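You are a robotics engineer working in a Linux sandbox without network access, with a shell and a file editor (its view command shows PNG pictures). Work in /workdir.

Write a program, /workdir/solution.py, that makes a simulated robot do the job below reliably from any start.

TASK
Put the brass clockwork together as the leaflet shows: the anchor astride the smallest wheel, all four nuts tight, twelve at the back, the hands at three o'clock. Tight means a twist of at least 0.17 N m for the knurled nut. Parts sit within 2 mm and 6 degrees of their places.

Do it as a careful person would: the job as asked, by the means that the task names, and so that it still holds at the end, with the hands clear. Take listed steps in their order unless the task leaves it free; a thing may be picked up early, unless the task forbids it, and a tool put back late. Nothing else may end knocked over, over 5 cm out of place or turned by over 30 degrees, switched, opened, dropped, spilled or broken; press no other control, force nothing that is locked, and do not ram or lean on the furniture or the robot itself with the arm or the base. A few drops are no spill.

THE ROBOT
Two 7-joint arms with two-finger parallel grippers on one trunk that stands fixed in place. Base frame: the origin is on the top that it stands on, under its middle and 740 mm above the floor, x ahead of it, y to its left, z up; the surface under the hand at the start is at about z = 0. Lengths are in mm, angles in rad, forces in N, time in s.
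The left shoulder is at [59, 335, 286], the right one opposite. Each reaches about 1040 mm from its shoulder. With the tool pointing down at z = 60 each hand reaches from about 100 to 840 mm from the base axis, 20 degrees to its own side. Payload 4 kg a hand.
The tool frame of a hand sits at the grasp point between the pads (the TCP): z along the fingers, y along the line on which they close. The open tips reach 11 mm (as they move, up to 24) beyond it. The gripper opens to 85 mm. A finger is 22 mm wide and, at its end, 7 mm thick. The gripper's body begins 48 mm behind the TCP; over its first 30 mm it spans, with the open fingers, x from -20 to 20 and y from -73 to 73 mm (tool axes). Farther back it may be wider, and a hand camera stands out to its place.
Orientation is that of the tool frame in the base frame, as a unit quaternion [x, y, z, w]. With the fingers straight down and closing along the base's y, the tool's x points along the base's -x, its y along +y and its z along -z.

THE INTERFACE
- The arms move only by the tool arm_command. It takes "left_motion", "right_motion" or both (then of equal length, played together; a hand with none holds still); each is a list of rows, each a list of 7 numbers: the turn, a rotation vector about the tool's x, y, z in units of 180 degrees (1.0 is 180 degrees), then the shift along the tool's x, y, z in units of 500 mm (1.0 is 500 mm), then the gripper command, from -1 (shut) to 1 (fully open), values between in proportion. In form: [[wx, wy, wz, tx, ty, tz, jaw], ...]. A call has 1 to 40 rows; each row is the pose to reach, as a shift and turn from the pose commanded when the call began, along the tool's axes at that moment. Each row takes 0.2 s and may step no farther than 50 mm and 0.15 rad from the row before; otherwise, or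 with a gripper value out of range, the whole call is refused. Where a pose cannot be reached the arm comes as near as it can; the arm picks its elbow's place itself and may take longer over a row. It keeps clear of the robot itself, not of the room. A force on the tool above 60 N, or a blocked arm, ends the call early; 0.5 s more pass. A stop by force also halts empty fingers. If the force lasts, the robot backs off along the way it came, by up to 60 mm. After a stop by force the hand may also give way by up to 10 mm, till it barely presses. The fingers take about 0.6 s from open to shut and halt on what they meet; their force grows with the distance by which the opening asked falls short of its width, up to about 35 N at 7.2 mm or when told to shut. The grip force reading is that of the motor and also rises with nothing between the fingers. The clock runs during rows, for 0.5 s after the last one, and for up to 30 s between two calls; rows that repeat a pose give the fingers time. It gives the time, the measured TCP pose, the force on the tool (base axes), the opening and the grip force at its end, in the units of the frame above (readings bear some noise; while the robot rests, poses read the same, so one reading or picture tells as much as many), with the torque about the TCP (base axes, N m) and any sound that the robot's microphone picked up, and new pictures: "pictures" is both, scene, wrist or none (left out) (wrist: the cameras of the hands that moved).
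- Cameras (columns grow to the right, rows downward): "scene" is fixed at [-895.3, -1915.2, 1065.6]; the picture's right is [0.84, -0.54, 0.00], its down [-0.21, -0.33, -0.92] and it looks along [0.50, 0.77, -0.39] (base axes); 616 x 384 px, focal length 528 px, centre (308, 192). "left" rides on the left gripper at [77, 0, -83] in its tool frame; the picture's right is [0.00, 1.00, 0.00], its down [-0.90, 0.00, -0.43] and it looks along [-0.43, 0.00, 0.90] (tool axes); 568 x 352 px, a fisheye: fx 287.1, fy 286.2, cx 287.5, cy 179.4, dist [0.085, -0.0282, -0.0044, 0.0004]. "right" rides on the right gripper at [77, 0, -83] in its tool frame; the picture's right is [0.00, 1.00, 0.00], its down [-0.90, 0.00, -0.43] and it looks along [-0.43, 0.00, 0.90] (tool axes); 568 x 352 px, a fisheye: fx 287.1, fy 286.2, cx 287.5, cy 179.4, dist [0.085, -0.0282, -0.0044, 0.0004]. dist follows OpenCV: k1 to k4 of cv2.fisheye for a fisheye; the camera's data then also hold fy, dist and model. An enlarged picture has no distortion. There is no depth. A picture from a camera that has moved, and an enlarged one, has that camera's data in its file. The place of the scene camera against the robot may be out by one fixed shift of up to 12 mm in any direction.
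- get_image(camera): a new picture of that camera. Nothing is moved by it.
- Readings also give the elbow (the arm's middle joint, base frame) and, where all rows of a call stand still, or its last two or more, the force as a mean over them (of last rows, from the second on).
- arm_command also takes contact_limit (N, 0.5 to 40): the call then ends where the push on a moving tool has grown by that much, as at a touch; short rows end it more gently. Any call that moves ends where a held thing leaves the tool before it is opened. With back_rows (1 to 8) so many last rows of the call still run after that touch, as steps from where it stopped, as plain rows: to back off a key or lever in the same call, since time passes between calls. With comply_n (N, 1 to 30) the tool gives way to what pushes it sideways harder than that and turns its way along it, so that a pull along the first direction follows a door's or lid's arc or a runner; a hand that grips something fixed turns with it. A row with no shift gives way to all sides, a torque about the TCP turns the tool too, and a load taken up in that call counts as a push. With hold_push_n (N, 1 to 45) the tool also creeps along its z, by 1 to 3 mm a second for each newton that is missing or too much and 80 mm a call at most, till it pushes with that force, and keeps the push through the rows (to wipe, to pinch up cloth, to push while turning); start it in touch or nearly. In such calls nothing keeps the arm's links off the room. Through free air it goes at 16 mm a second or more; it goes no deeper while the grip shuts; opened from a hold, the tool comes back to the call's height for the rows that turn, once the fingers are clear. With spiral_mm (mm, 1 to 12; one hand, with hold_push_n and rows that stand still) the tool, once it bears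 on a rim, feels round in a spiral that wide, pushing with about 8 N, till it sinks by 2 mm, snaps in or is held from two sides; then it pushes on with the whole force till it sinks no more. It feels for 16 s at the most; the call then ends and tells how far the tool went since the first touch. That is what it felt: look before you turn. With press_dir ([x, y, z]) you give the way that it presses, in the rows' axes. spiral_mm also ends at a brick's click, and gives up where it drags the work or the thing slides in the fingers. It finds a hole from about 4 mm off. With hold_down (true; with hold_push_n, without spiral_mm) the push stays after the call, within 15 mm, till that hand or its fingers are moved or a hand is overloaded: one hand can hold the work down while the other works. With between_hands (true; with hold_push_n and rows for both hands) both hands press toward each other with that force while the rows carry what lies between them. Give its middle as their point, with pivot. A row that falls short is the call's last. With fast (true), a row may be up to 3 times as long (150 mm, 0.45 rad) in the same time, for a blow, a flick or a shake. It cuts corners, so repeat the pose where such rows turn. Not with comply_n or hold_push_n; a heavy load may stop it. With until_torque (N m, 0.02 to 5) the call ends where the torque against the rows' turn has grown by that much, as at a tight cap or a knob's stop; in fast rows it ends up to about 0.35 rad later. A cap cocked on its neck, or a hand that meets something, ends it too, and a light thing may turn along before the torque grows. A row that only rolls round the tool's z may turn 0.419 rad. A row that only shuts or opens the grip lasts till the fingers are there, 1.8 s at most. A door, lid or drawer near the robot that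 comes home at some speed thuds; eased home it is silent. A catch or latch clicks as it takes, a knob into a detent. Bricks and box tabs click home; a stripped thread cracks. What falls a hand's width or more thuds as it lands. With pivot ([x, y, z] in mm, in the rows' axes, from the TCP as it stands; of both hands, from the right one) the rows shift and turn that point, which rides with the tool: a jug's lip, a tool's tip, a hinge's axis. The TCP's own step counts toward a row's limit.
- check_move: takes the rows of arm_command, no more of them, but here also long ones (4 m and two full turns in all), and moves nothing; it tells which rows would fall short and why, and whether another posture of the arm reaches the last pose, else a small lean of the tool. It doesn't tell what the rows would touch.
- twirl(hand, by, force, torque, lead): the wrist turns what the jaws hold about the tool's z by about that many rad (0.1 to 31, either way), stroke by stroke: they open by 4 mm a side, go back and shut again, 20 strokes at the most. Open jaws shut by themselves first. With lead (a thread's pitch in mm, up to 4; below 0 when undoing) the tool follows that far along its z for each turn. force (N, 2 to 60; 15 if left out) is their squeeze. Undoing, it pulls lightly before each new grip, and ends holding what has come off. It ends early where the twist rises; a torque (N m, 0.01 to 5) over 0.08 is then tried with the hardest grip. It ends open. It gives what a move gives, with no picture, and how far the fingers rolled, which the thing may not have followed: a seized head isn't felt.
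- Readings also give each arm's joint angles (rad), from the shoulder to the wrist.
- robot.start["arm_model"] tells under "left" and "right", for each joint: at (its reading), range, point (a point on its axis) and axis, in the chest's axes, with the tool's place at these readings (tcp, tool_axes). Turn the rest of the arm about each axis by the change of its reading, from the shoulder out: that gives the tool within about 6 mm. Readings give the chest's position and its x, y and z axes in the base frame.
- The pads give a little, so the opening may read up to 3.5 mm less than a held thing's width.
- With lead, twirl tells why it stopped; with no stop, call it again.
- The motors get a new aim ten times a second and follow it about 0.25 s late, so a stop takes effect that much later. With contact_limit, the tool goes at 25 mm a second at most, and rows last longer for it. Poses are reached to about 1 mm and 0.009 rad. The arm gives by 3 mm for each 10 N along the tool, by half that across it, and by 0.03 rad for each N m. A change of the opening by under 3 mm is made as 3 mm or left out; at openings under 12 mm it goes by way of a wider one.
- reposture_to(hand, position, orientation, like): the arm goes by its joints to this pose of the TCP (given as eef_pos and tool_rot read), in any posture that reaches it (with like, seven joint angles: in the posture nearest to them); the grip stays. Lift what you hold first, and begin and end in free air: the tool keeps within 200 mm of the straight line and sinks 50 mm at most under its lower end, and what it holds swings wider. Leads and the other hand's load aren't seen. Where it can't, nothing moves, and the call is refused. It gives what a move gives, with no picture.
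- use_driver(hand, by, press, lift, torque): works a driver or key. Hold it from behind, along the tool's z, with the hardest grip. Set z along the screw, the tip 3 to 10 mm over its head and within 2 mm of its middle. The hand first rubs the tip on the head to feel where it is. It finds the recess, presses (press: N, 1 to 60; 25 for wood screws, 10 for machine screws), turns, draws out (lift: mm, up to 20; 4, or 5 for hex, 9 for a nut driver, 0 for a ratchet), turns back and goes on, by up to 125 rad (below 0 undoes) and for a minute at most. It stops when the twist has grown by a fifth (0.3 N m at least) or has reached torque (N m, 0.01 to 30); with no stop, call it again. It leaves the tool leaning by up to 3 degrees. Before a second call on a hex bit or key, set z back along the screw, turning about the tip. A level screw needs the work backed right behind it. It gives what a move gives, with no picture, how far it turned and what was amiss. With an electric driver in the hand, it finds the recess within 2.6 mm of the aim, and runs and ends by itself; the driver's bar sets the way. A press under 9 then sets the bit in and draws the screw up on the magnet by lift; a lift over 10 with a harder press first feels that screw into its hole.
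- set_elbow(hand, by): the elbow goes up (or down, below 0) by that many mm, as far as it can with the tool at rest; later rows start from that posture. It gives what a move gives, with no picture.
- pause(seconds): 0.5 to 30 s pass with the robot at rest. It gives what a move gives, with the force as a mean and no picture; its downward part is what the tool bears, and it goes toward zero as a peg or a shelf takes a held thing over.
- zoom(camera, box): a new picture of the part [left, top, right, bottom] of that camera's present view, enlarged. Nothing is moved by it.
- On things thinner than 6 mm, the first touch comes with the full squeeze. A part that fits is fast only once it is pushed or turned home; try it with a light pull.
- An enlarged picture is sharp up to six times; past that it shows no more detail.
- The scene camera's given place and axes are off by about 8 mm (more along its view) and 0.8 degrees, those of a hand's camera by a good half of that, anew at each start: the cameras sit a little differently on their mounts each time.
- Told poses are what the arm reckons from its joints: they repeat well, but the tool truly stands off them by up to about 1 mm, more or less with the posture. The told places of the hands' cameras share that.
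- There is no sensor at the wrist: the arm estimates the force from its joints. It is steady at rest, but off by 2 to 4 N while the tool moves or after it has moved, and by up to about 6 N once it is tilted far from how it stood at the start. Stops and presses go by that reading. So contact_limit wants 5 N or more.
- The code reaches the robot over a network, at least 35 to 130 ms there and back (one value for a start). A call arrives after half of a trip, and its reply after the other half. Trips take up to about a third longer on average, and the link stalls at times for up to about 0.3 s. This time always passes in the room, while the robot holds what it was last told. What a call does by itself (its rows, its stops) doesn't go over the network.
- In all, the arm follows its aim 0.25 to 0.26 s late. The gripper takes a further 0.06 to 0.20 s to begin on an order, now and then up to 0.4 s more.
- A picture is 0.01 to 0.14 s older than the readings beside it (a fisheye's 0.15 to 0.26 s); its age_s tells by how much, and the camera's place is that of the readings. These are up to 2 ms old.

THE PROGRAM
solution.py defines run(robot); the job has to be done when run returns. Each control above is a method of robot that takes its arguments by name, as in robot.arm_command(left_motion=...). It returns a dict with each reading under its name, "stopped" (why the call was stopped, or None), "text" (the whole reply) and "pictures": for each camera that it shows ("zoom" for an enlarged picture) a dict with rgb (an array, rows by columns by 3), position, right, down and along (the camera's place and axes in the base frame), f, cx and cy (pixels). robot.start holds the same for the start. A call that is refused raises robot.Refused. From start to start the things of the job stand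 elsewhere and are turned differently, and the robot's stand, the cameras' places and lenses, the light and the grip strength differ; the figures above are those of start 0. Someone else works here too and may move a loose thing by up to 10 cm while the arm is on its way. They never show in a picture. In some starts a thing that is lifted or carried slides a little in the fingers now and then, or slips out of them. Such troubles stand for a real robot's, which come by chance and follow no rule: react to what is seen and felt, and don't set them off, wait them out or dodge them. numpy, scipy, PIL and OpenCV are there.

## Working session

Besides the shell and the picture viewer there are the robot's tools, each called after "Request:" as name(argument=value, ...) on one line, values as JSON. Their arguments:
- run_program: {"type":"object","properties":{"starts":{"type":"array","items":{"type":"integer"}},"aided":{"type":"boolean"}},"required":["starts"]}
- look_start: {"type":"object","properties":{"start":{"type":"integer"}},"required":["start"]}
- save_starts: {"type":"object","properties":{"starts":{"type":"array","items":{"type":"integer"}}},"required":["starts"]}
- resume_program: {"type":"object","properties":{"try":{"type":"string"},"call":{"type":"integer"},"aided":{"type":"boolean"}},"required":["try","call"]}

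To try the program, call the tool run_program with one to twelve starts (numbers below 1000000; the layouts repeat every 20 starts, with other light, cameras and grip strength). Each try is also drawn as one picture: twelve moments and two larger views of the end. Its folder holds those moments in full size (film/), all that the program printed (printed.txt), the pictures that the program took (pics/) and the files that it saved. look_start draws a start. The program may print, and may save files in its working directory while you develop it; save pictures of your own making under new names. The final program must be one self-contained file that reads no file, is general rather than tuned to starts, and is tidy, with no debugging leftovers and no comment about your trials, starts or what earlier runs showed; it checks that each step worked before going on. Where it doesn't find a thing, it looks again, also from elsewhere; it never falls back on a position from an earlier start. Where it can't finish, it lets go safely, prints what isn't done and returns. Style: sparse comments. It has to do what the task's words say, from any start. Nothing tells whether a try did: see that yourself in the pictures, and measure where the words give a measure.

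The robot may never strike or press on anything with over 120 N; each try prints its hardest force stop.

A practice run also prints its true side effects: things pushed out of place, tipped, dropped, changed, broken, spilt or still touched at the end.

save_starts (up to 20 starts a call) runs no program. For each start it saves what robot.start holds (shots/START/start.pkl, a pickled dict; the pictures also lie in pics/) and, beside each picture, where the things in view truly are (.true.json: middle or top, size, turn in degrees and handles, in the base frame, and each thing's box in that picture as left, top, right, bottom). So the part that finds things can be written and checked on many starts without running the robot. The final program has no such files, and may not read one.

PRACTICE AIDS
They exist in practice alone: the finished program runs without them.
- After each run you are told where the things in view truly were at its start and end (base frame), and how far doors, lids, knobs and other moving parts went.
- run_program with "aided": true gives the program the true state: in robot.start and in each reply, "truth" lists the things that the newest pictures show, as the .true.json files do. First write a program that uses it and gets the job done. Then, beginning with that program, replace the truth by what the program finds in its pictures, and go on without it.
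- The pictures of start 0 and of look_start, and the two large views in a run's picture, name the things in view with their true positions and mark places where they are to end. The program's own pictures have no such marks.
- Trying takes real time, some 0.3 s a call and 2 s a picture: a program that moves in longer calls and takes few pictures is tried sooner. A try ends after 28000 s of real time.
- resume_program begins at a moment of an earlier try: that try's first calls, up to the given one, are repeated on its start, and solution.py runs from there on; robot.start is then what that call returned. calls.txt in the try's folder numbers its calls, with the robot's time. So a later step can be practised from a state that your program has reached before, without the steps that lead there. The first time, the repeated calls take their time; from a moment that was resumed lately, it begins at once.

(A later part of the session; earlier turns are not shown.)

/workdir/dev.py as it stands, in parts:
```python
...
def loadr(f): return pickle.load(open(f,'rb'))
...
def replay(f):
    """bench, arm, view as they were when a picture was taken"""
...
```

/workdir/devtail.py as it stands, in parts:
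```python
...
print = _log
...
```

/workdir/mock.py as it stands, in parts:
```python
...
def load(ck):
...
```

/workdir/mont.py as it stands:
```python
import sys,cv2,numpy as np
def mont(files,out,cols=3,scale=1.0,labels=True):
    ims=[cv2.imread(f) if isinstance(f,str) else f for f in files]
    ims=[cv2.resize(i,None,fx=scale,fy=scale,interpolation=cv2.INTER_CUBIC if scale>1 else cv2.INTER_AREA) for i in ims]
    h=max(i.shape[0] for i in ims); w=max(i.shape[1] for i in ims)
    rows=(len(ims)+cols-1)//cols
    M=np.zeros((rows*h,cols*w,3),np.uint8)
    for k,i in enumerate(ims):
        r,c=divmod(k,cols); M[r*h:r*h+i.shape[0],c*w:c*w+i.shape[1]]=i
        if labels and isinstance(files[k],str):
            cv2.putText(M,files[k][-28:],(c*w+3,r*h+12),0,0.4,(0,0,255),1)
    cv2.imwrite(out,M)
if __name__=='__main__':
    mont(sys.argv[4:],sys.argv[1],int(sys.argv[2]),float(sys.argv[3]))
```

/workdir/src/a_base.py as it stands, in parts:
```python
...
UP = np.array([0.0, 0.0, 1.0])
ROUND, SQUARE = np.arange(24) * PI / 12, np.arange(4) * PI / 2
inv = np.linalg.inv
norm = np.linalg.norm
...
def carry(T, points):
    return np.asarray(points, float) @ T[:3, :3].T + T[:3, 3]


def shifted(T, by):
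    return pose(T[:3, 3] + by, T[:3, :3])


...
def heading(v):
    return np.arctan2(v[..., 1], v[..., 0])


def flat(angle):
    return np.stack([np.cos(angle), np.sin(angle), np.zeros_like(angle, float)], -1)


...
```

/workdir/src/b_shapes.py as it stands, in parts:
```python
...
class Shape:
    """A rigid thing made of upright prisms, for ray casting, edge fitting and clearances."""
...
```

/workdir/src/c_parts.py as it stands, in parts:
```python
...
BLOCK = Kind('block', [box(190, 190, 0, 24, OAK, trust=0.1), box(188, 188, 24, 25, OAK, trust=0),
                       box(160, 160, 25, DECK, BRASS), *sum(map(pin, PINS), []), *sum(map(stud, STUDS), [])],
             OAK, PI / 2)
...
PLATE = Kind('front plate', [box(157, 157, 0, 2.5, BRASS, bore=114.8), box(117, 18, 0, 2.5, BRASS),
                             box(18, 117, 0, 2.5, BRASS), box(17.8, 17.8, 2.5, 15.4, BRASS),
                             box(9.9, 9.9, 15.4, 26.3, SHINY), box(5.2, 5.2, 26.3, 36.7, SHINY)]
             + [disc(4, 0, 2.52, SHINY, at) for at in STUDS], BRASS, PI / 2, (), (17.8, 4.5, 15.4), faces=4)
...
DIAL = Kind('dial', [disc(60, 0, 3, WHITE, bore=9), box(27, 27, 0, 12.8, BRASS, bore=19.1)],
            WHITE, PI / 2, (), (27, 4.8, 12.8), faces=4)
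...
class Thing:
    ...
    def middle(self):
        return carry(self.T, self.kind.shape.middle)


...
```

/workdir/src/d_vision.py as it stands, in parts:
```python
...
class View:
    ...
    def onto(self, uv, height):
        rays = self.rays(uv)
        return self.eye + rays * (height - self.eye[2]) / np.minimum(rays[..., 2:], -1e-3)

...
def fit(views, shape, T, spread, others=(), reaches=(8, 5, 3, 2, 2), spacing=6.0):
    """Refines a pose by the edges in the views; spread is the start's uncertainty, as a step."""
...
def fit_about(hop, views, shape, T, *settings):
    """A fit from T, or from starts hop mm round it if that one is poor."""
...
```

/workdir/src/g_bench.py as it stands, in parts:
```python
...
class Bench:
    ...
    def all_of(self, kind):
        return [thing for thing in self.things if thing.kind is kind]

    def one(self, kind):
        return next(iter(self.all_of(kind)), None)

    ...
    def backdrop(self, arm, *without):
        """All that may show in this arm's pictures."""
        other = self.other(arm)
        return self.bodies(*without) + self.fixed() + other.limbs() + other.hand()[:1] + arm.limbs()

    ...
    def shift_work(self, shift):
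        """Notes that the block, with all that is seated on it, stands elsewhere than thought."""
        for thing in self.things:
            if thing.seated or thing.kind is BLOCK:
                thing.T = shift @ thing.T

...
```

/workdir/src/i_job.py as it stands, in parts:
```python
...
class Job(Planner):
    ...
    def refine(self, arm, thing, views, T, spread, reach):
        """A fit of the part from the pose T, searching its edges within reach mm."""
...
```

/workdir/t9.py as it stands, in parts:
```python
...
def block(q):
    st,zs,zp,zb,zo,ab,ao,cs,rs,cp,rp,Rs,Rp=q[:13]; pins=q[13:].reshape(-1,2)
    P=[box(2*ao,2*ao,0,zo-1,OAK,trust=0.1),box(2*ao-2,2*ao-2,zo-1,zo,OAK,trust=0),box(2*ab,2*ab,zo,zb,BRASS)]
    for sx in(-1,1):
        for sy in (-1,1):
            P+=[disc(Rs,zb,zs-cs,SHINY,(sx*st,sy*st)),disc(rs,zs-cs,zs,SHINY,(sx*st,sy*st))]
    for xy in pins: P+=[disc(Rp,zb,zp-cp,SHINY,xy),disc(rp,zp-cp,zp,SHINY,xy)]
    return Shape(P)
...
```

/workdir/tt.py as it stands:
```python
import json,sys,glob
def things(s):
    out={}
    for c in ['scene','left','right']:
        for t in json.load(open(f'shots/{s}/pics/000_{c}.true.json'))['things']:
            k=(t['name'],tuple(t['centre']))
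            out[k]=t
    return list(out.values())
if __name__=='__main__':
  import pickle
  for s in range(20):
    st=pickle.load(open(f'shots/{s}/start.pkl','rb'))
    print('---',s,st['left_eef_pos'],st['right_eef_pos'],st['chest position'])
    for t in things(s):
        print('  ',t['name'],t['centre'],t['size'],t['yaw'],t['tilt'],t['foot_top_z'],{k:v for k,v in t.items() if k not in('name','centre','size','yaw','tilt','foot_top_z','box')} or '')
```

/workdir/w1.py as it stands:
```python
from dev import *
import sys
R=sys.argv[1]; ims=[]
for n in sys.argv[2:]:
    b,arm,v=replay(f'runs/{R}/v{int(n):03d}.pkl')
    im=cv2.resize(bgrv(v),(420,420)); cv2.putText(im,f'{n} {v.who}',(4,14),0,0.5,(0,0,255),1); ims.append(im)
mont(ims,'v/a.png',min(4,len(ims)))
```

```bash
cd /workdir; cat src/d_vision.py; cat dev.py | sed -n '5,80p'; cat q15.py
```

```text
# ---------------------------------------------------------------- pictures

def ramp(x, zero, one):
    return np.clip((x - zero) / (one - zero), 0, 1)


def band(x, a, b, c, d):
    return np.minimum(ramp(x, a, b), ramp(x, d, c))


def cast(scene, eye, rays):
    """Range, paint and surface number of the first hit among (shape, pose) pairs."""
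    depth = np.full(len(rays), np.inf)
    paint = np.full(len(rays), TABLE)
    surface = np.full(len(rays), -1)
    for n, (shape, T) in enumerate(scene):
        to = carry(T, shape.middle) - eye
        near = np.flatnonzero(to @ to - (rays @ to) ** 2 < (shape.radius + 3) ** 2)
        if len(near):
            t, k, lid = shape.cast(carry(inv(T), eye), rays[near] @ T[:3, :3])
            first = t < depth[near]
            i, k = near[first], k[first]
            skyward = lid[first] != (shape.radius < 50 and abs(T[2, 2]) < 0.5)
            depth[i], paint[i] = t[first], np.where((shape.paint[k] == SHINY) & skyward, WHITE, shape.paint[k])
            surface[i] = 1000 * n + 2 * k + lid[first]
    return depth, paint, surface


class View:
    """An undistorted picture with its camera's pose, and what hides part of it."""

    def __init__(self, picture, camera, gains=(1, 1, 1), hiding=()):
        self.camera, self.eye, self.hiding = camera, camera[:3, 3], list(hiding)
        self.f, self.centre = picture['f'], np.array([picture['cx'], picture['cy']]) - 0.5
        rgb = np.minimum(picture['rgb'] / np.float32(255) * np.float32(gains), np.float32(min(*gains, 1)))
        self.rgb = cv2.GaussianBlur(rgb, (0, 0), 0.7)
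        self.size = np.array(rgb.shape[1::-1])
        self.lab = cv2.cvtColor(self.rgb, cv2.COLOR_RGB2Lab) * np.float32([1, 1.6, 1.2])
        self._paints = None

    @property
    def paints(self):
        """For each paint, how well each pixel matches it, from 0 to 1."""
        if self._paints is None:
            hue, sat, val = cv2.split(cv2.cvtColor(self.rgb, cv2.COLOR_RGB2HSV))
            lit = ramp(val, 0.10, 0.20)
            glare = band(hue, 40, 46, 66, 80) * band(sat, 0.12, 0.22, 0.45, 0.58) * ramp(val, 0.4, 0.6)
            around = cv2.morphologyEx(val, cv2.MORPH_CLOSE, np.ones((int(24 * self.f / max(100, self.eye[2])),) * 2))
            black = np.maximum(ramp(val / np.clip(around, 0.01, 0.55), 0.62, 0.45), ramp(val, 0.14, 0.08))
            maps = {
                TABLE: band(hue, 85, 110, 180, 195) * ramp(sat, 0.10, 0.20) * (1 - black),
                BRASS: np.minimum(1, glare + band(hue, 36, 42, 62, 80) * ramp(sat, 0.40, 0.55) * lit),
                OAK: band(hue, 12, 20, 36, 42) * ramp(sat, 0.45, 0.58) * lit,
                PINE: np.maximum(glare, band(hue, 15, 24, 44, 54) * band(sat, 0.14, 0.24, 0.45, 0.58) * ramp(val, 0.25, 0.4)),
                WHITE: ramp(sat, 0.24, 0.14) * ramp(val, 0.28, 0.42),
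                DARK: np.maximum(black, band(hue, 195, 210, 270, 300) * ramp(val, 0.32, 0.22)),
                BLUE: band(hue, 190, 203, 240, 255) * ramp(sat, 0.22, 0.36) * ramp(val, 0.12, 0.22),
                RED: ramp(np.abs(wrap(hue, 360)), 20, 12) * ramp(sat, 0.35, 0.5) * lit,
                SHINY: np.full(hue.shape, 0.5)}
            self._paints = np.dstack([maps[k] for k in range(len(maps))]).astype(np.float32)
        return self._paints

    @property
    def downward(self):
        """The pixels that look steeply down."""
        return self.rays(np.dstack(np.meshgrid(*map(np.arange, self.size))))[..., 2] < -0.5

    def project(self, points):
        p = (points - self.eye) @ self.camera[:3, :3]
        return self.centre + self.f * p[..., :2] / np.maximum(p[..., 2:], 1e-3)

    def rays(self, uv):
        xy = (uv - self.centre) / self.f
        return unit(np.concatenate([xy, np.ones(xy.shape[:-1] + (1,))], -1)) @ self.camera[:3, :3].T

    def onto(self, uv, height):
        rays = self.rays(uv)
        return self.eye + rays * (height - self.eye[2]) / np.minimum(rays[..., 2:], -1e-3)

    def shows(self, uv, margin=2):
        return ((uv > margin) & (uv < self.size - 1 - margin)).all(-1)

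    def sample(self, image, uv):
        uv = uv.astype(np.float32)
        return cv2.remap(image, uv[..., 0], uv[..., 1], cv2.INTER_LINEAR, borderMode=cv2.BORDER_REPLICATE)

    def presence(self, shape, T, others):
        """How much of the shape's paint shows where it should; None where too little of it is in sight."""
        middle = carry(T, shape.middle)
        across = np.dstack([*np.mgrid[-12:13, -12:13], np.zeros((25, 25))]).reshape(-1, 3) * shape.radius / 12
        points = middle + across @ self.camera[:3, :3].T
        uv = self.project(points)
        paint = cast([(shape, T)], self.eye, unit(points - self.eye))[1]
        due = (paint != TABLE) & (paint != SHINY)
        seen = due & self.shows(uv) & (cast([(shape, T), *others, *self.hiding], self.eye, unit(points - self.eye))[2] < 1000)
        if seen.sum() < 0.7 * max(1, due.sum()):
            return None
        u, v = np.rint(uv[seen]).astype(int).T
        return self.paints[v, u, paint[seen]].mean()

    def edge_points(self, shape, T, others, spacing):
        """The shape's visible edge points with their normals in the picture and the paints on both sides."""
        scale = norm(carry(T, shape.middle) - self.eye) / self.f
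        local, tangent, trust = shape.edges(carry(inv(T), self.eye), spacing * scale)
        P = carry(T, local)
        uv = self.project(P)
        along = self.project(P + 0.1 * tangent @ T[:3, :3].T) - uv
        keep = self.shows(uv, 6) & (norm(along, axis=1) > 0.02 / scale)
        local, P, uv, trust, along = local[keep], P[keep], uv[keep], trust[keep], unit(along[keep])
        normal = along[:, ::-1] * (1, -1)
        scene = [(shape, T), *others, *self.hiding]
        (d0, p0, s0), (d1, p1, s1) = (cast(scene, self.eye, self.rays(uv + k * normal)) for k in (-0.8, 0.8))
        reach = norm(P - self.eye, axis=1)
        slack = 1.0 + 4 * scale
        keep = (cast(scene, self.eye, unit(P - self.eye))[0] > reach - slack) & (s0 != s1)
        keep &= np.minimum(d0, d1) > reach - 2 * slack
        with np.errstate(invalid='ignore'):
            level = (s0 % 2 == 1) & (s1 % 2 == 1) & (np.abs(d0 - d1) < slack)
        keep &= ((s0 // 1000 == 0) | (s1 // 1000 == 0)) & ~(level & (p0 == p1))
        trust = trust * np.where(p0 == p1, 0.3, 1.0)
        return local[keep], normal[keep], trust[keep], p0[keep], p1[keep]

    def find_edges(self, uv, normal, paint0, paint1, reach):
        """Offset of the best edge along each normal, in pixels, and its strength from 0 to 1."""
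        s = np.arange(-reach - 1.5, reach + 1.6, 0.5)
        grid = uv[:, None] + s[:, None] * normal[:, None]
        side = normal[:, None, ::-1] * (1, -1)
        colour = sum(self.sample(self.lab, grid + k * side) for k in (-1.2, 0, 1.2)) / 3
        slope = norm(colour[:, 4:] - colour[:, :-4], axis=2)
        s = s[2:-2]
        score = np.sqrt(slope) * np.exp(-0.5 * (s / (0.8 * reach)) ** 2)
        if reach > 2.5:
            rows = np.arange(len(uv))[:, None]
            for paint, k in ((paint0, -2.0), (paint1, 2.0)):
                at = np.rint(np.clip(grid[:, 2:-2] + k * normal[:, None], 0, self.size - 1)).astype(int)
                score = score * (0.3 + self.paints[at[..., 1], at[..., 0], paint[rows]])
        peak = (slope[:, 1:-1] >= slope[:, :-2]) & (slope[:, 1:-1] > slope[:, 2:])
        i = (score[:, 1:-1] * peak).argmax(1)
        rows = np.arange(len(uv))
        a, b, c = (slope[rows, i + k] for k in range(3))
        offset = s[i + 1] + 0.25 * np.clip((a - c) / np.minimum(a - 2 * b + c, -1e-6), -1, 1)
        return offset, ramp(b, 2.5, 14) * peak[rows, i]


class Fit:
    """A fitted pose, the share of its edges that were found, and its information matrix."""

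    def __init__(self, T, share=0.0, info=None):
        self.T, self.share, self.info = T, share, info


def fit(views, shape, T, spread, others=(), reaches=(8, 5, 3, 2, 2), spacing=6.0):
    """Refines a pose by the edges in the views; spread is the start's uncertainty, as a step."""
    start, prior = T, np.diag(1 / np.square(spread))
    share, info = 0.0, np.zeros((6, 6))
    for reach in reaches:
        found = []
        for view in views:
            local, normal, trust, p0, p1 = view.edge_points(shape, T, others, spacing)
            if len(local):
                uv = view.project(carry(T, local))
                offset, strength = view.find_edges(uv, normal, p0, p1, reach)
                found.append((view, local, normal, uv + offset[:, None] * normal, trust, strength))
        if not found:
            break
        trust, strength = (np.concatenate([f[k] for f in found]) for k in (4, 5))
        for width in np.geomspace(1.3 * reach, max(1.2, 0.5 * reach), 4):
            error, slope = [], []
            for view, local, normal, target, _, _ in found:
                P = carry(T, local)
                uv = view.project(P)
                error.append(((target - uv) * normal).sum(1))
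                depth = (P - view.eye) @ view.camera[:3, 2]
                pull = np.c_[view.f * normal, -((uv - view.centre) * normal).sum(1)] / depth[:, None]
                pull = pull @ view.camera[:3, :3].T
                slope.append(np.c_[pull, np.cross(P - T[:3, 3], pull)])
            error, slope = np.concatenate(error), np.vstack(slope)
            weight = trust * strength * np.maximum(0, 1 - (error / width) ** 2) ** 2 / (0.75 * reach) ** 2
            info = slope.T @ (slope * weight[:, None])
            T = nudged(T, np.linalg.solve(info + prior, slope.T @ (weight * error) + prior @ gap(T, start)))
        share = (trust * (strength > 0.15) * (np.abs(error) < 1.2)).sum() / trust.sum()
    return Fit(T, share, info)


def fit_about(hop, views, shape, T, *settings):
    """A fit from T, or from starts hop mm round it if that one is poor."""
    best = fit(views, shape, T, *settings)
    for angle in np.arange(6) * PI / 3:
        if best.share > 0.62:
            break
        found = fit(views, shape, shifted(T, hop * flat(angle)), *settings)
        best = found if found.share > best.share + 0.04 else best
    return best


def flipped(kind, T, eye, ground):
    """The pose in which a part would look much the same from the eye if it rested the other way up."""
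    T = T @ kind.flip
    sight = T[:3, 3] - eye
    return shifted(T, sight * (ground - lowest([(kind.shape, T)])) / min(sight[2], -50))


def solve_mount(sightings):
    """A camera's offset from its told pose, the block's pose and the worst misfit.

    Each sighting is the told pose, the block's pose in the camera's frame, and its information matrix.
    """
    told, seen, _ = sightings[-1]
    level = yawed(heading((told @ seen)[:3, 0]), (told @ seen)[:3, 3] * (1, 1, 0))
    noise = np.diag(np.square([0.3, 0.3, 0.3, 0.0015, 0.0015, 0.0015]))
    weights = [np.linalg.cholesky(inv(inv(info + 1e-6 * np.eye(6)) + noise)).T for _, _, info in sightings]

    def misfit(x):
        mount, block = pose(x[:3], x[3:6]), nudged(level, x[6:])
        errors = [weight @ gap(block, told @ mount @ seen) for (told, seen, _), weight in zip(sightings, weights)]
        return np.concatenate([x / (5, 5, 7, 0.015, 0.015, 0.015, 30, 30, 0.4, 0.001, 0.001, 0.1), *errors])

    x = least_squares(misfit, np.zeros(12), loss='soft_l1', f_scale=2, x_scale=[1, 1, 1, 0.003, 0.003, 0.003] * 2).x
    return pose(x[:3], x[3:6]), nudged(level, x[6:]), np.abs(misfit(x)[12:]).max()
from mont import mont
import tt
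def loadr(f): return pickle.load(open(f,'rb'))
told=told_camera
def pic(f): return list(loadr(f)['pictures'].values())[0]
KINDS_={k.name:k for k in [*PARTS,BLOCK,TRAY,REST]}
class Fake:
    Refused=KeyError
    def __init__(s,n): s.start=loadr(f'/workdir/shots/{n%20}/start.pkl')
def replay(f):
    """bench, arm, view as they were when a picture was taken"""
    d=loadr(f); n=int(os.path.dirname(f).split('start')[-1].split('_')[0])
    b=globals().get('Job',Bench)(Fake(n)); b.arms[0].readings.update(d['readings']); b.outline=d['outline']
    for name,T,seated in d['things']:
        t=Thing(KINDS_[name],T); t.seated=seated; b.things.append(t)
    for t,x in zip(b.things,d.get('scores',())): t.score=x
    if d.get('wall') is not None: b.wall=[(LEAFLET,d['wall']@LEAFLET_LEAN),(WALL,d['wall'])]
    for a,(m,g,w,l,H) in zip(b.arms,d['arms']):
        a.mount,a.gains,a.width,a.load,a.load_in_tool=m,g,w,(None if l is None else b.things[l]),H
    arm=b.arms[d['side']=='right']; p=dict(d['picture']); p['rgb']=cv2.imdecode(p['rgb'],1)
    v=View(p,told(p)@arm.mount,arm.gains,arm.hand()[:1]); v.picture=p; v.who=d['who']
    return b,arm,v
def bgrv(view,g=0.85): return (view.rgb[:,:,::-1]**g*255).astype(np.uint8)
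PAL=np.array([[0,90,0],[0,200,255],[0,70,150],[150,200,230],[255,255,255],[90,0,90],[255,80,0],[0,0,255],[0,0,0]])
def paintim(P): 
    P=P[...,:8]; return (PAL[P.argmax(2)]*P.max(2)[...,None]).astype(np.uint8)
def overlay(view,scene,scale=2,spacing=5,crop=None,others=()):
    im=cv2.resize(bgrv(view),None,fx=scale,fy=scale,interpolation=cv2.INTER_CUBIC)
    for n,(shape,T) in enumerate(scene):
        local,normal,trust,p0,p1=view.edge_points(shape,T,scene[:n]+scene[n+1:]+list(others),spacing)
        if not len(local): continue
        uv=view.project(carry(T,local)); off,st=view.find_edges(uv,normal,p0,p1,2)
        for q,o,s in zip(uv,off,st):
            good=(s>0.15 and abs(o)<1.2)
            cv2.circle(im,tuple(np.rint(((q+0.5)*scale-0.5)*16).astype(int)),12,(255,255,0) if good else (255,0,255),-1,cv2.LINE_AA,4)
    if crop is not None:
        u=(view.project(np.array(crop[0],float))*scale).astype(int); r=crop[1]
        im=cv2.getRectSubPix(im,(2*r,2*r),(float(u[0]),float(u[1])))
    return im
def show(b):
    for t in b.things:
        print(f'  {t.kind.name:13s}', t.middle.round(1), 'yaw %.0f tilt %.0f' % (np.degrees(heading(t.T[:3, 0])), np.degrees(tilt_of(t.T))), 'score %.2f' % getattr(t, 'score', 0))
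from dev import *
R=sys.argv[1]; kind=KINDS_[sys.argv[2]]; ims=[]
for n in sys.argv[3:]:
    b,arm,v=replay(f'runs/{R}/v{int(n):03d}.pkl'); t=next((a.load for a in b.arms if a.load),None) or b.one(kind)
    im=overlay(v,[t.body],scale=1,spacing=8,others=b.backdrop(arm,t)); im=cv2.resize(im,(420,420)); cv2.putText(im,f'{n} {v.who} {arm.side}',(4,14),0,0.5,(0,0,255),1); ims.append(im)
mont(ims,'v/a.png',4)
```

```bash
cd /workdir; python w1.py 032_start133 135 136 137 138 145 146 147 148
```

```text
(no output)
```

View /workdir/v/a.png

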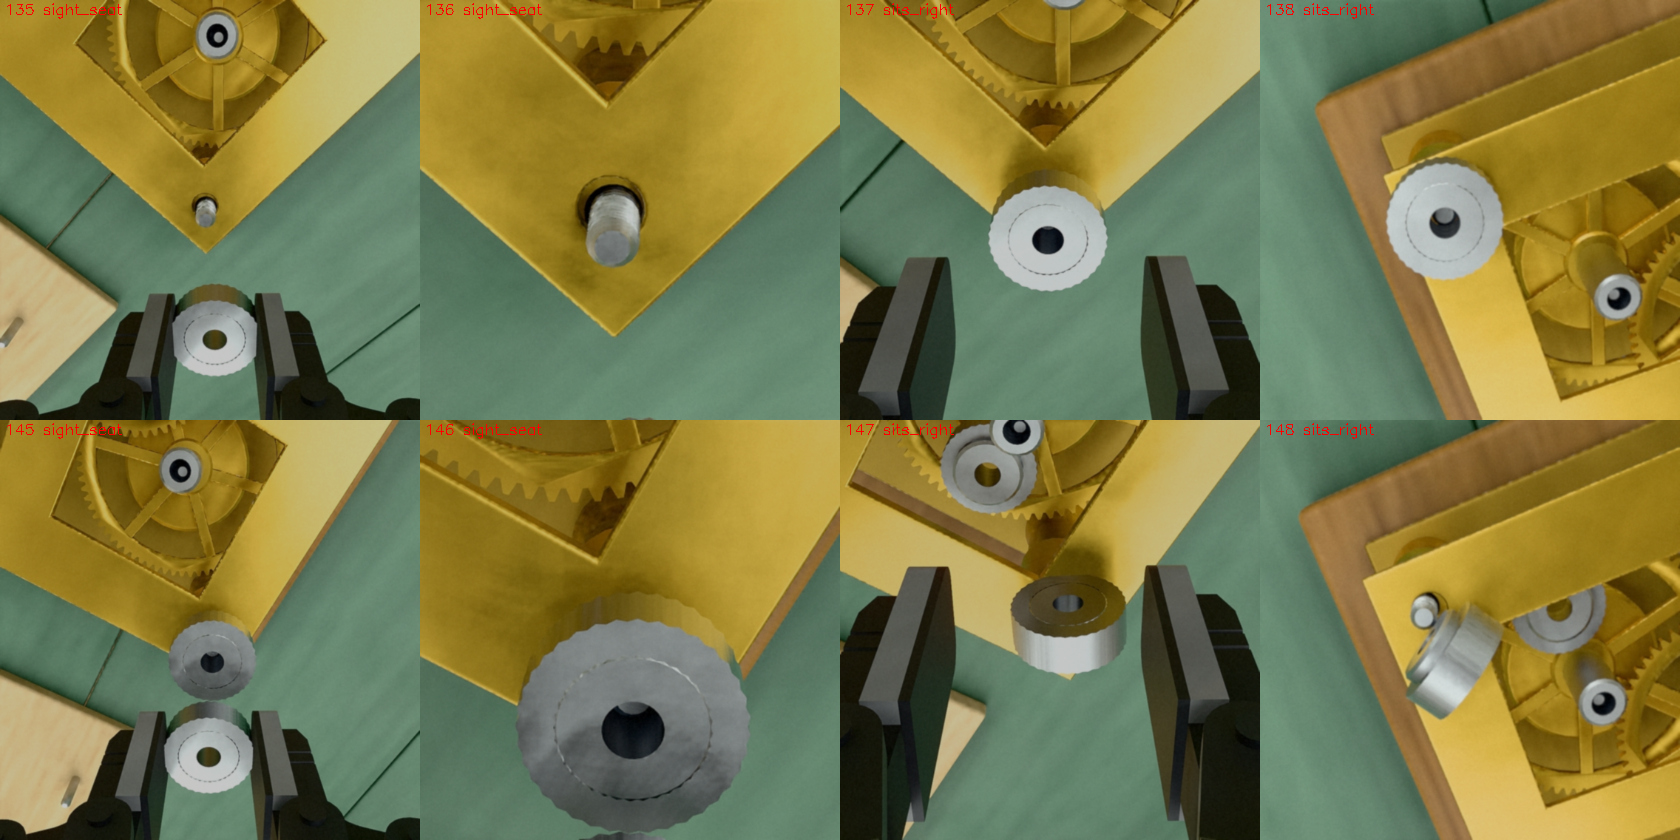

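```bash
cd /workdir; cat > q23.py <<'E'
import re,glob,numpy as np,collections,sys
S=collections.defaultdict(list)
for f in sorted(sum((glob.glob(f'runs/{r}_*/log.txt') for r in sys.argv[1:]),[])):
    ck=None;v=None
    for l in open(f):
        m=re.search(r'checkpoint (\w+)',l)
        if m: ck=m[1]
        m=re.search(r'\[v(\d+) (\w+)',l)
        if m: v=m[1]; who=m[2]
        m=re.search(r' (block|front plate|guide): share ([\d.]+) moved \[(.*)\]',l)
        if m and who=='sight_seat':
            g=np.array(m[3].split(),float); S[int(ck),m[1]].append((float(m[2]),np.hypot(*g[:2]),f.split('/')[1][9:]+':'+v))
for k in sorted(S):
    a=np.array([r[:2] for r in S[k]])
    bad=[f'{r[2]}({r[0]:.2f},{r[1]:.1f})' for r in S[k] if r[0]<0.5 or r[1]>2]
    print(k,len(a),'share %.2f..%.2f'%(a[:,0].min(),np.median(a[:,0])),'move %.1f..%.1f'%(np.median(a[:,1]),a[:,1].max()),' '.join(bad)[:170])
E
python q23.py 027 032; sed -n '/checkpoint 10/,/checkpoint 11/p' runs/032_start129/log.txt | cut -c1-150 | head -36
```

```text
(0, 'block') 23 share 0.71..0.91 move 0.8..7.4 136:044(0.83,7.4)
(0, 'guide') 23 share 0.47..0.68 move 0.1..0.5 124:027(0.47,0.1)
(1, 'block') 23 share 0.81..0.84 move 0.6..1.8 
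(1, 'guide') 23 share 0.43..0.71 move 0.1..0.3 106:045(0.43,0.2)
(2, 'block') 23 share 0.76..0.85 move 0.7..1.8 
(2, 'guide') 23 share 0.58..0.80 move 0.1..0.4 
(3, 'block') 23 share 0.70..0.81 move 0.5..2.9 131:052(0.82,2.9) 133:056(0.85,2.4)
(3, 'guide') 23 share 0.65..0.75 move 0.1..0.3 
(4, 'block') 21 share 0.74..0.84 move 0.7..3.1 131:063(0.85,3.1) 133:067(0.86,2.4)
(4, 'guide') 21 share 0.22..0.81 move 0.2..0.5 114:142(0.22,0.2)
(5, 'block') 21 share 0.72..0.80 move 1.1..2.7 114:148(0.76,2.1) 131:070(0.76,2.7)
(5, 'guide') 21 share 0.45..0.70 move 0.1..0.3 102:070(0.45,0.3)
(6, 'block') 21 share 0.71..0.82 move 1.3..3.4 105:079(0.82,2.0) 120:079(0.71,2.1) 131:077(0.90,3.4)
(6, 'guide') 21 share 0.44..0.73 move 0.1..0.5 115:083(0.46,0.2) 129:081(0.44,0.1)
(7, 'block') 21 share 0.67..0.87 move 1.3..2.1 129:087(0.84,2.1)
(7, 'guide') 21 share 0.09..0.77 move 0.1..0.3 129:088(0.09,0.2)
(8, 'block') 20 share 0.84..0.91 move 0.9..2.8 110:110(0.84,2.0) 129:094(0.90,2.8) 136:135(0.90,2.0)
(8, 'guide') 20 share 0.55..0.74 move 0.2..0.5 
(9, 'block') 20 share 0.79..0.89 move 1.0..3.1 129:102(0.89,3.1)
(10, 'block') 20 share 0.53..0.76 move 1.2..5.5 127:118(0.82,2.1) 129:108(0.53,5.5)
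(10, 'guide') 20 share 0.27..0.68 move 0.2..0.3 108:119(0.42,0.3) 127:119(0.27,0.1) 129:109(0.43,0.1) 129:118(0.38,0.1)
(11, 'block') 19 share 0.64..0.76 move 1.6..3.9 103:115(0.64,2.5) 106:119(0.77,2.2) 110:132(0.85,3.1) 121:108(0.82,2.1) 124:104(0.68,2.3) 129:125(0.64,3.1) 131:113(0.67,3.9) 133:127(0.69,3.0)
(11, 'guide') 19 share 0.48..0.76 move 0.2..0.5 105:120(0.48,0.5)
(12, 'block') 25 share 0.18..0.74 move 1.2..6.5 106:127(0.72,2.0) 115:134(0.76,3.3) 133:135(0.62,4.3) 133:145(0.75,6.5) 133:234(0.35,2.4) 133:237(0.18,5.4) 133:247(0.63,2.3)
(12, 'guide') 23 share 0.00..0.62 move 0.1..0.4 114:212(0.27,0.2) 114:224(0.00,0.0) 133:136(0.34,0.1) 133:146(0.00,0.0)
(13, 'block') 18 share 0.63..0.76 move 1.4..4.7 103:135(0.72,2.2) 110:148(0.73,2.6) 115:146(0.81,4.0) 131:143(0.70,4.7)
(13, 'guide') 18 share 0.34..0.69 move 0.2..0.4 124:121(0.45,0.4) 131:144(0.34,0.2) 138:134(0.47,0.1)
(14, 'front plate') 18 share 0.90..0.94 move 1.2..5.2 110:160(0.91,4.1) 121:142(0.95,2.7) 131:151(0.93,5.2)
(14, 'guide') 18 share 0.58..0.74 move 0.1..0.3 
(15, 'front plate') 18 share 0.77..0.88 move 0.5..1.8 
(15, 'guide') 18 share 0.50..0.61 move 0.2..0.4 
(16, 'front plate') 18 share 0.83..0.88 move 0.3..0.6 
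(16, 'guide') 18 share 0.33..0.58 move 0.2..0.4 103:162(0.33,0.2) 105:162(0.49,0.2) 115:178(0.44,0.2) 120:158(0.45,0.3) 121:157(0.48,0.2) 124:143(0.45,0.2) 138:156(0.46,0.2)
 579.2   726 == checkpoint 10 after call 320
 579.2   727 plan nut: direct 2.3 relay inf
 588.3   734    [v104 take_stock right]
 588.3   735    [v105 take_stock right]
 588.3   735 nut: share 0.85 presence 1.00 tilt 0.000 moved [ 0.11  0.29  1.12 -0.01 -0.   -0.  ]
 590.6   738    [v106 approach right]
 590.6   738 nut: share 0.71 presence 0.98 tilt 0.000 moved [ 0.55 -0.25  1.35  0.   -0.    0.  ]
 590.6   738 grip: right last True lean 0.00 tool 0.00
 596.3   743 gripped 24.3 20.6 [1.6, -2.5, 0.6] [ 0.04  0.58 -0.28  0.    0.    0.  ]
 599.8   748    [v107 gauge right]
 599.8   748 nut in hand: share 0.69 0.69 moved [ 0.17  1.1   0.13  0.    0.01 -0.  ]
 599.8   749    [v108 sight_seat right]
 599.8   750 block: share 0.53 moved [ 5.39  0.99 -0.02 -0.    0.   -1.71]
 599.8   751    [v109 sight_seat right]
 599.8   751 guide: share 0.43 moved [ 0.05  0.02 -0.    0.    0.    0.06]
 608.6   774 lowered True [ 0.65 -0.07  9.9  -0.01 -0.01 -0.  ] [0.6, -1.9, -1.1]
 611.5   780    [v110 sits_right right]
 611.5   780 nut: share 0.12 presence 0.15 tilt 0.000 moved [-2.78 -0.74  0.19  0.   -0.   -0.  ]
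 611.5   780 confirm [ 0.  0.  0. -0. -0. -0.]
 613.4   783    [v111 sits_right right]
 613.4   783 nut: share 0.23 presence 0.00 tilt 0.000 moved [ 0.64  0.8  -0.94 -0.   -0.    0.  ]
 613.4   783 confirm [ 0.  0.  0. -0. -0. -0.]
 615.2   785    [v112 search_near right]
 615.2   786 Setback: the nut is not on its seat
 615.2   787 plan nut: direct 2.5 relay inf
 620.4   791    [v113 take_stock right]
 620.4   792    [v114 take_stock right]
 620.4   792 nut: share 0.86 presence 1.00 tilt 0.000 moved [ 0.83 -0.69  1.04  0.02 -0.01 -0.  ]
 622.6   794    [v115 approach right]
 622.6   794 nut: share 0.81 presence 0.99 tilt 0.000 moved [-0.45  0.28  0.35  0.   -0.    0.  ]
 622.6   794 grip: right last True lean 0.00 tool 0.00
 628.1   799 gripped 23.2 20.8 [1.1, -0.8, -0.3] [ 0.27 -0.02  0.34 -0.   -0.   -0.  ]
 631.6   804    [v116 gauge right]
 631.6   804 nut in hand: share 0.71 0.71 moved [-0.31  1.34 -0.04  0.   -0.01 -0.  ]
 631.6   805    [v117 sight_seat right]
 631.6   806 block: share 0.56 moved [-0.31 -0.93 -0.01  0.   -0.    5.48]
```

```bash
cd /workdir; cat > q24.py <<'E'
import re,glob,numpy as np,collections,sys
S=collections.defaultdict(list)
for f in sorted(sum((glob.glob(f'runs/{r}_*/log.txt') for r in sys.argv[1:]),[])):
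    ck=None;v=None;low=None
    for l in open(f):
        m=re.search(r'checkpoint (\w+)',l)
        if m: ck=m[1]; low=None
        m=re.search(r'\[v(\d+) (\w+)',l)
        if m: v=m[1]; who=m[2]
        m=re.search(r' (lowered \w+|felt) \[(.*?)\]',l)
        if m and who in('sight_seat',):
            g=np.array(m[2].split(),float); low=(low or [])+[round(g[2],1)]
        m=re.search(r' confirm \[(.*?)\]',l)
        if m and low:
            g=np.array(m[1].split(),float); S[int(ck)].append((low,g[2],np.hypot(*g[:2]),f.split('/')[1][9:])); low=None
for k in sorted(S):
    print(k,' '.join(sorted(('/'.join(map(str,r[0]))+('!'+r[3] if r[1]==0 else '') for r in S[k]),key=lambda s:float(re.split('[/!]',s)[0]))))
    print('    z %.1f %.1f %.1f'%tuple(np.percentile([r[1] for r in S[k]],(0,50,100))),'xy %.1f %.1f'%tuple(np.percentile([r[2] for r in S[k]],(50,100))))
E
python q24.py 027 032
```

```text
0 0.7 0.8 1.0 1.2 1.3 1.3 1.3 1.4 1.4 1.4 1.5 1.6 1.6 1.7 1.7 1.7 1.9 1.9 1.9 2.1 2.2 2.8 3.4
    z 0.3 0.9 2.0 xy 0.5 1.1
1 0.4 0.5 0.5 0.5 0.6 0.6 0.6 0.8 0.8 0.9 0.9 1.0 1.1!121 1.1 1.2 1.2 1.3 1.4 1.5 1.5 1.5 1.8 7.0/0.7
    z -0.8 -0.2 42.4 xy 0.6 1.6
2 0.2 0.2 0.6 0.7 0.7 0.8 0.8 0.8 0.9 0.9 1.2 1.2 1.2 1.2 1.3 1.3 1.3 1.4 1.4 1.5 1.7 1.7 1.8
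    z -0.4 0.1 0.9 xy 0.5 0.9
3 0.5 0.8 0.9 0.9 1.0 1.0 1.1 1.3!121 1.3 1.3 1.4 1.4 1.5 1.5 1.5 1.6 1.6 1.6 1.7 1.8 1.9 1.9 2.1
    z -0.3 0.5 1.5 xy 0.5 1.0
4 0.0 0.2 0.3 0.5 0.6 0.6 0.6 0.7 0.9 0.9 1.0 1.0 1.1 1.2 1.2 1.2 1.3 1.4 1.6 1.7 1.8
    z -0.3 0.6 1.4 xy 0.6 1.0
5 -0.5 0.6 0.6 0.7 0.7 0.8 0.9 0.9 1.0 1.0 1.0 1.0 1.0 1.3 1.3 1.3 1.4 1.4 1.6 1.8 1.8
    z -0.2 0.8 2.0 xy 0.7 1.1
6 0.6 0.8 0.8 0.8 0.8 0.9 1.0 1.1 1.1 1.2 1.2 1.4 1.4 1.6 1.6 1.6 1.7 1.9 1.9 2.1 2.6
    z 0.3 0.9 2.2 xy 0.6 1.0
7 0.0 0.8 1.0 1.0 1.1 1.1 1.2 1.2 1.2 1.3 1.3 1.3 1.4 1.4 1.5 1.5 1.6 1.7 1.8 2.3 2.6
    z -0.6 1.2 2.0 xy 0.6 1.2
8 -0.4 0.8 0.8 0.9 0.9 1.0 1.0 1.1 1.2 1.2 1.2 1.2 1.4 1.4 1.4 1.5 1.5 1.7 1.7 2.5
    z 0.1 1.1 1.9 xy 0.5 0.9
9 -0.4 0.2 0.4 0.5 0.5 0.6 0.6 0.6 0.6 0.7 0.8 0.9 1.0 1.0 1.0 1.1 1.2 1.2 1.4 1.6
    z -0.6 0.5 1.0 xy 0.5 0.8
10 6.2 7.0 7.1 7.2 7.4 7.5 7.6 7.6 7.7 7.7 7.9 7.9 8.1 8.1 8.2 8.6 8.7 9.9!129 10.4/7.2 11.4/7.9
    z -0.0 1.1 1.9 xy 0.3 1.8
11 7.0 7.1 7.4 7.5 7.6 7.6 7.7 7.7 7.7 7.8 7.8 8.2 8.3 8.4 8.5 8.5 8.5 8.7 8.7
    z 0.7 1.1 2.0 xy 0.4 1.4
12 5.6!133 7.2 7.4 7.7 7.8 7.8 7.8 7.8 7.9 8.0 8.0 8.6 8.7 8.7 8.7 8.8 8.8 9.7!114 9.9 10.1/7.9 10.5/7.0!133 12.4/8.3!114 15.6/-2.2!133
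    z 0.0 1.1 1.9 xy 0.2 1.0
13 6.2 7.0 7.4 7.4 7.4 7.6 7.7 7.7 8.2 8.2 8.4 8.4 8.4 8.5 8.8 8.8 10.7/7.3 11.9/7.9
    z -0.1 1.0 1.9 xy 0.4 1.7
14 0.5 0.6 0.8 0.8 0.9 0.9 0.9 0.9 0.9 0.9 1.0 1.0 1.1 1.1 1.1 1.1 1.2 1.2
    z 0.4 0.9 1.5 xy 0.4 1.1
15 -0.3 -0.2 0.2 0.2 0.3 0.6 0.6 0.8 1.0 1.3 1.5 2.3 9.0/-0.9 9.9/-0.0 9.9/-0.2 10.0/0.1 10.2/-0.5 10.3/-1.2
    z -0.9 0.4 4.6 xy 0.8 3.0
16 0.4 1.3 1.5 1.6 1.7 1.8 8.7/-0.4 8.8/-0.3 9.2/-1.2 9.2/0.2 9.3/0.6 9.5/-0.8 9.6/0.8 9.7/0.7 9.8/0.6 9.9/-0.2 10.3/1.0 10.8/0.8
    z -16.8 -0.4 0.8 xy 1.4 5.2
```

```bash
cd /workdir; python - <<'E'
import re,glob,numpy as np
for f in sorted(glob.glob('runs/027_*/log.txt')+glob.glob('runs/032_*/log.txt')):
    L=open(f).read().split('\n')
    for i,l in enumerate(L):
        m=re.search(r' confirm \[(.*?)\]',l)
        if m:
            g=np.array(m[1].split(),float)
            if abs(g[2])>3 or np.hypot(*g[:2])>2.2:
                print(f.split('/')[1]); print('\n'.join('   '+x[13:140] for x in L[i-3:i+5] if 'checkp' not in x and 'plan' not in x))
E
```

```text
027_start105
      [v096 sits_right left]
   anchor: share 0.91 presence 0.89 tilt 0.000 moved [-1.62 -1.88  1.3  -0.    0.    1.01]
   confirm [-1.62 -1.88  1.3   0.    0.    0.01]
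      [v097 take_stock right]
      [v098 take_stock right]
   front plate: share 0.90 presence 0.98 tilt 0.000 moved [ 0.3   0.07  0.3  -1.5   4.33  0.82]
032_start120
   felt [-2.38 -0.52 -0.78  0.01 -0.01  0.  ] [1.4, -1.1, 2.4] ['the left tool went since the first touch: [-2.2, -0.2, -10.1]', '
      [v159 sits_right left]
   minute hand: share 0.80 presence 0.98 tilt 0.000 moved [-2.28 -0.18 -2.19 -0.    0.    1.25]
   confirm [-2.28 -0.18 -2.19 -0.   -0.    0.  ]
   
032_start132
      [v162 sits_right right]
   flip test 0.55 0.66
   minute hand: share 0.66 presence -1.00 tilt 3.142 moved [   -5.16    -0.08   -16.75   -35.73 -3141.39    -0.  ]
   confirm [ -5.16  -0.08 -16.75   0.04   3.14  -0.  ]
      [v163 sits_right left]
   minute hand: share 0.83 presence 0.93 tilt 0.075 moved [-1.43  1.64 -1.63 74.54  3.94 -3.48]
   confirm [-1.43  1.64 -1.63  0.07  0.    0.  ]
032_start138
      [v039 sits_right right]
   flip test 0.62 0.75
   centre wheel: share 0.75 presence 0.88 tilt 3.142 moved [    0.21     0.01    42.4   -200.86 -3135.16    -0.  ]
   confirm [ 0.21  0.01 42.4   0.2   3.13 -0.  ]
      [v040 sits_right left]
   centre wheel: share 0.74 presence 0.88 tilt 0.000 moved [-0.32 -0.52 -0.37 -0.    0.   -0.69]
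   confirm [-0.32 -0.52 -0.37  0.   -0.    0.  ]
032_start138
      [v094 sits_right right]
   anchor: share 0.83 presence 0.91 tilt 0.000 moved [ 1.56  1.7   1.68 -0.    0.   -4.69]
   confirm [ 1.56  1.7   1.68  0.   -0.   -0.01]
      [v095 take_stock left]
      [v096 take_stock left]
   front plate: share 0.91 presence 0.91 tilt 0.097 moved [-0.21  0.18  0.32  1.02 -1.75 -0.38]
032_start139
      [v144 sits_right left]
   flip test 0.66 0.45
   hour hand: share 0.66 presence 0.94 tilt 0.049 moved [ -0.53  -2.96   4.64 -42.17  25.35  -3.45]
   confirm [-0.53 -2.96  4.64 -0.04  0.03 -0.  ]
      [v145 sits_right left]
   hour hand: share 0.75 presence 0.92 tilt 0.000 moved [ 0.24 -0.36  1.38 -0.    0.   -3.24]
   confirm [ 0.24 -0.36  1.38 -0.    0.   -0.  ]
```

```bash
cd /workdir; cat > q25.py <<'E'
"""collect sight_seat cases with a reference from the next view of the seated part"""
from dev import *
import re,dev
dev.print=lambda *a:None
import builtins; P=builtins.print
cases=[]
for f in sorted(sum((glob.glob(f'runs/{r}_*/log.txt') for r in ('027','032')),[])):
    R=os.path.dirname(f); ck=None; seq=[]
    for l in open(f):
        m=re.search(r'checkpoint (\d+)',l)
        if m: ck=int(m[1]); seq=[]
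        m=re.search(r'\[v(\d+) (\w+)',l)
        if m and ck is not None and ck>=10:
            seq.append((int(m[1]),m[2]))
            if [w for _,w in seq[-3:]]==['sight_seat','sight_seat','sits_right']:
                n=[k for k,_ in seq[-3:]]
                b,arm,v=replay(f'{R}/v{n[2]:03d}.pkl'); kind=b.steps[ck].kind
                t=min((t for t in b.all_of(kind) if not t.seated),key=lambda t:norm(t.middle[:2]-v.onto(v.centre,t.middle[2])[:2]))
                F=max((b.refine(arm,t,[v],shifted(t.T,h),(3,3,0.7,1e-4,1e-4,0.05),2) for h in [(0,0,1),*(3*flat(ROUND[::4])+UP)]),key=lambda F:F.share)
                cases.append((R,ck,n,F.T,F.share))
pickle.dump(cases,open('seat_cases.pkl','wb')); P(len(cases),np.sort([c[4] for c in cases]).round(2)[:20])
E
timeout 550 python q25.py
```

```text
134 [0.12 0.16 0.18 0.23 0.3  0.53 0.59 0.61 0.63 0.64 0.65 0.66 0.68 0.69 0.71 0.71 0.71 0.72 0.72 0.73]
```

```bash
cd /workdir; cat > q26.py <<'E'
from dev import *
import dev
dev.print=lambda *a:None
import builtins; P=builtins.print
def moved(shape,T):
    p=shape.prisms.copy(); p[:,1:3]=p[:,1:3]@T[:2,:2].T+T[:2,3]; p[:,3]+=heading(T[:3,0]); p[:,7:9]+=T[2,3]; return p
rows=[]
for R,ck,n,Tref,sh in loadr('seat_cases.pkl')[int(sys.argv[1])::2]:
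    if sh<0.55 or 'start133' in R and n[0]>140: continue
    b,arm,v=replay(f'{R}/v{n[0]:03d}.pkl'); v2=replay(f'{R}/v{n[1]:03d}.pkl')[2]; step=b.steps[ck]
    host=b.one(step.host); block=b.one(BLOCK)
    def err(T): return (carry(T,step.seat)-Tref[:3,3])[:2]
    r={'prior':err(host.T)}
    F=fit_about(5,[v],*host.body,(3,3,0.5,1e-4,1e-4,0.02),b.backdrop(arm,host),(14,8,5,3,2,2)); r['old']=err(F.T)
    work=[t for t in b.things if t is block or (t.seated and t.kind in (PLATE,DIAL))]
    S=Shape(np.vstack([moved(t.kind.shape,inv(block.T)@t.T) for t in work]))
    F=fit_about(5,[v],S,block.T,(3,3,0.5,1e-4,1e-4,0.02),b.backdrop(arm,*work),(14,8,5,3,2,2)); b.shift_work(F.T@inv(block.T)); r['new']=err(host.T); s=[F.share]
    for name,sp,re_ in (('g0',0.4,(5,3,2)),('g1',0.8,(12,8,5,3,2)),('g2',1.2,(20,12,8,5,3,2))):
        G=fit([v2],step.guide,host.T,(sp,sp,0.2,1e-4,1e-4,0.002),b.backdrop(arm),re_); r[name]=err(G.T); s.append(G.share)
    rows.append((R,ck,n,r,s,v2.f/norm(v2.eye-Tref[:3,3])))
pickle.dump(rows,open(f'/tmp/seat{sys.argv[1]}.pkl','wb'))
E
cat > q27.py <<'E'
import pickle,numpy as np
np.set_printoptions(precision=2,suppress=True,linewidth=200)
rows=sum((pickle.load(open(f'/tmp/seat{k}.pkl','rb')) for k in (0,1)),[])
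for name,sel in (('nut',range(10,14)),('dial',[14]),('hour',[15]),('minute',[16])):
    R=[r for r in rows if r[1] in sel]; print(name,len(R),'px/mm %.1f'%np.median([r[5] for r in R]),'share min',np.min([r[4] for r in R],0),'med',np.median([r[4] for r in R],0))
    for k in R[0][3]: print('   ',k,np.percentile([np.linalg.norm(r[3][k]) for r in R],(50,90,100)))
for r in rows:
    if np.linalg.norm(r[3]['g1'])>1.3 and r[1]<14: print(r[0],r[1],r[2],{k:v.round(1).tolist() for k,v in r[3].items()},np.round(r[4],2))
E
(timeout 500 python q26.py 0 & timeout 500 python q26.py 1; wait); python q27.py
```

```text
nut 75 px/mm 11.8 share min [0.49 0.09 0.15 0.42] med [0.77 0.6  0.68 0.69]
    prior [1.33 2.69 4.07]
    old [0.36 0.85 4.02]
    new [0.52 1.02 1.67]
    g0 [0.34 0.86 1.85]
    g1 [0.29 0.54 1.73]
    g2 [0.29 0.51 0.81]
dial 18 px/mm 8.4 share min [0.66 0.58 0.41 0.3 ] med [0.83 0.73 0.69 0.71]
    prior [0.95 3.35 5.03]
    old [0.35 0.54 1.12]
    new [0.33 0.53 1.14]
    g0 [0.3  0.58 0.94]
    g1 [0.29 0.58 0.94]
    g2 [0.31 0.54 0.94]
hour 18 px/mm 10.1 share min [0.73 0.27 0.43 0.33] med [0.8  0.61 0.61 0.61]
    prior [0.93 2.02 2.4 ]
    old [0.66 0.97 1.13]
    new [0.75 1.34 1.83]
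    g0 [0.64 1.1  1.68]
    g1 [0.64 1.06 1.5 ]
    g2 [0.64 1.1  1.61]
minute 17 px/mm 10.3 share min [0.69 0.46 0.19 0.4 ] med [0.83 0.52 0.5  0.58]
    prior [0.39 0.87 1.03]
    old [0.51 0.77 1.14]
    new [0.92 1.28 1.34]
    g0 [0.7  1.2  1.25]
    g1 [0.7  1.23 1.41]
    g2 [0.7  1.25 1.58]
runs/032_start129 11 [125, 126, 127] {'prior': [2.7, 0.1], 'old': [-0.3, -0.3], 'new': [-1.4, -0.9], 'g0': [-1.5, -1.1], 'g1': [-1.6, -0.7], 'g2': [-0.2, -0.2]} [0.61 0.3  0.34 0.51]
```

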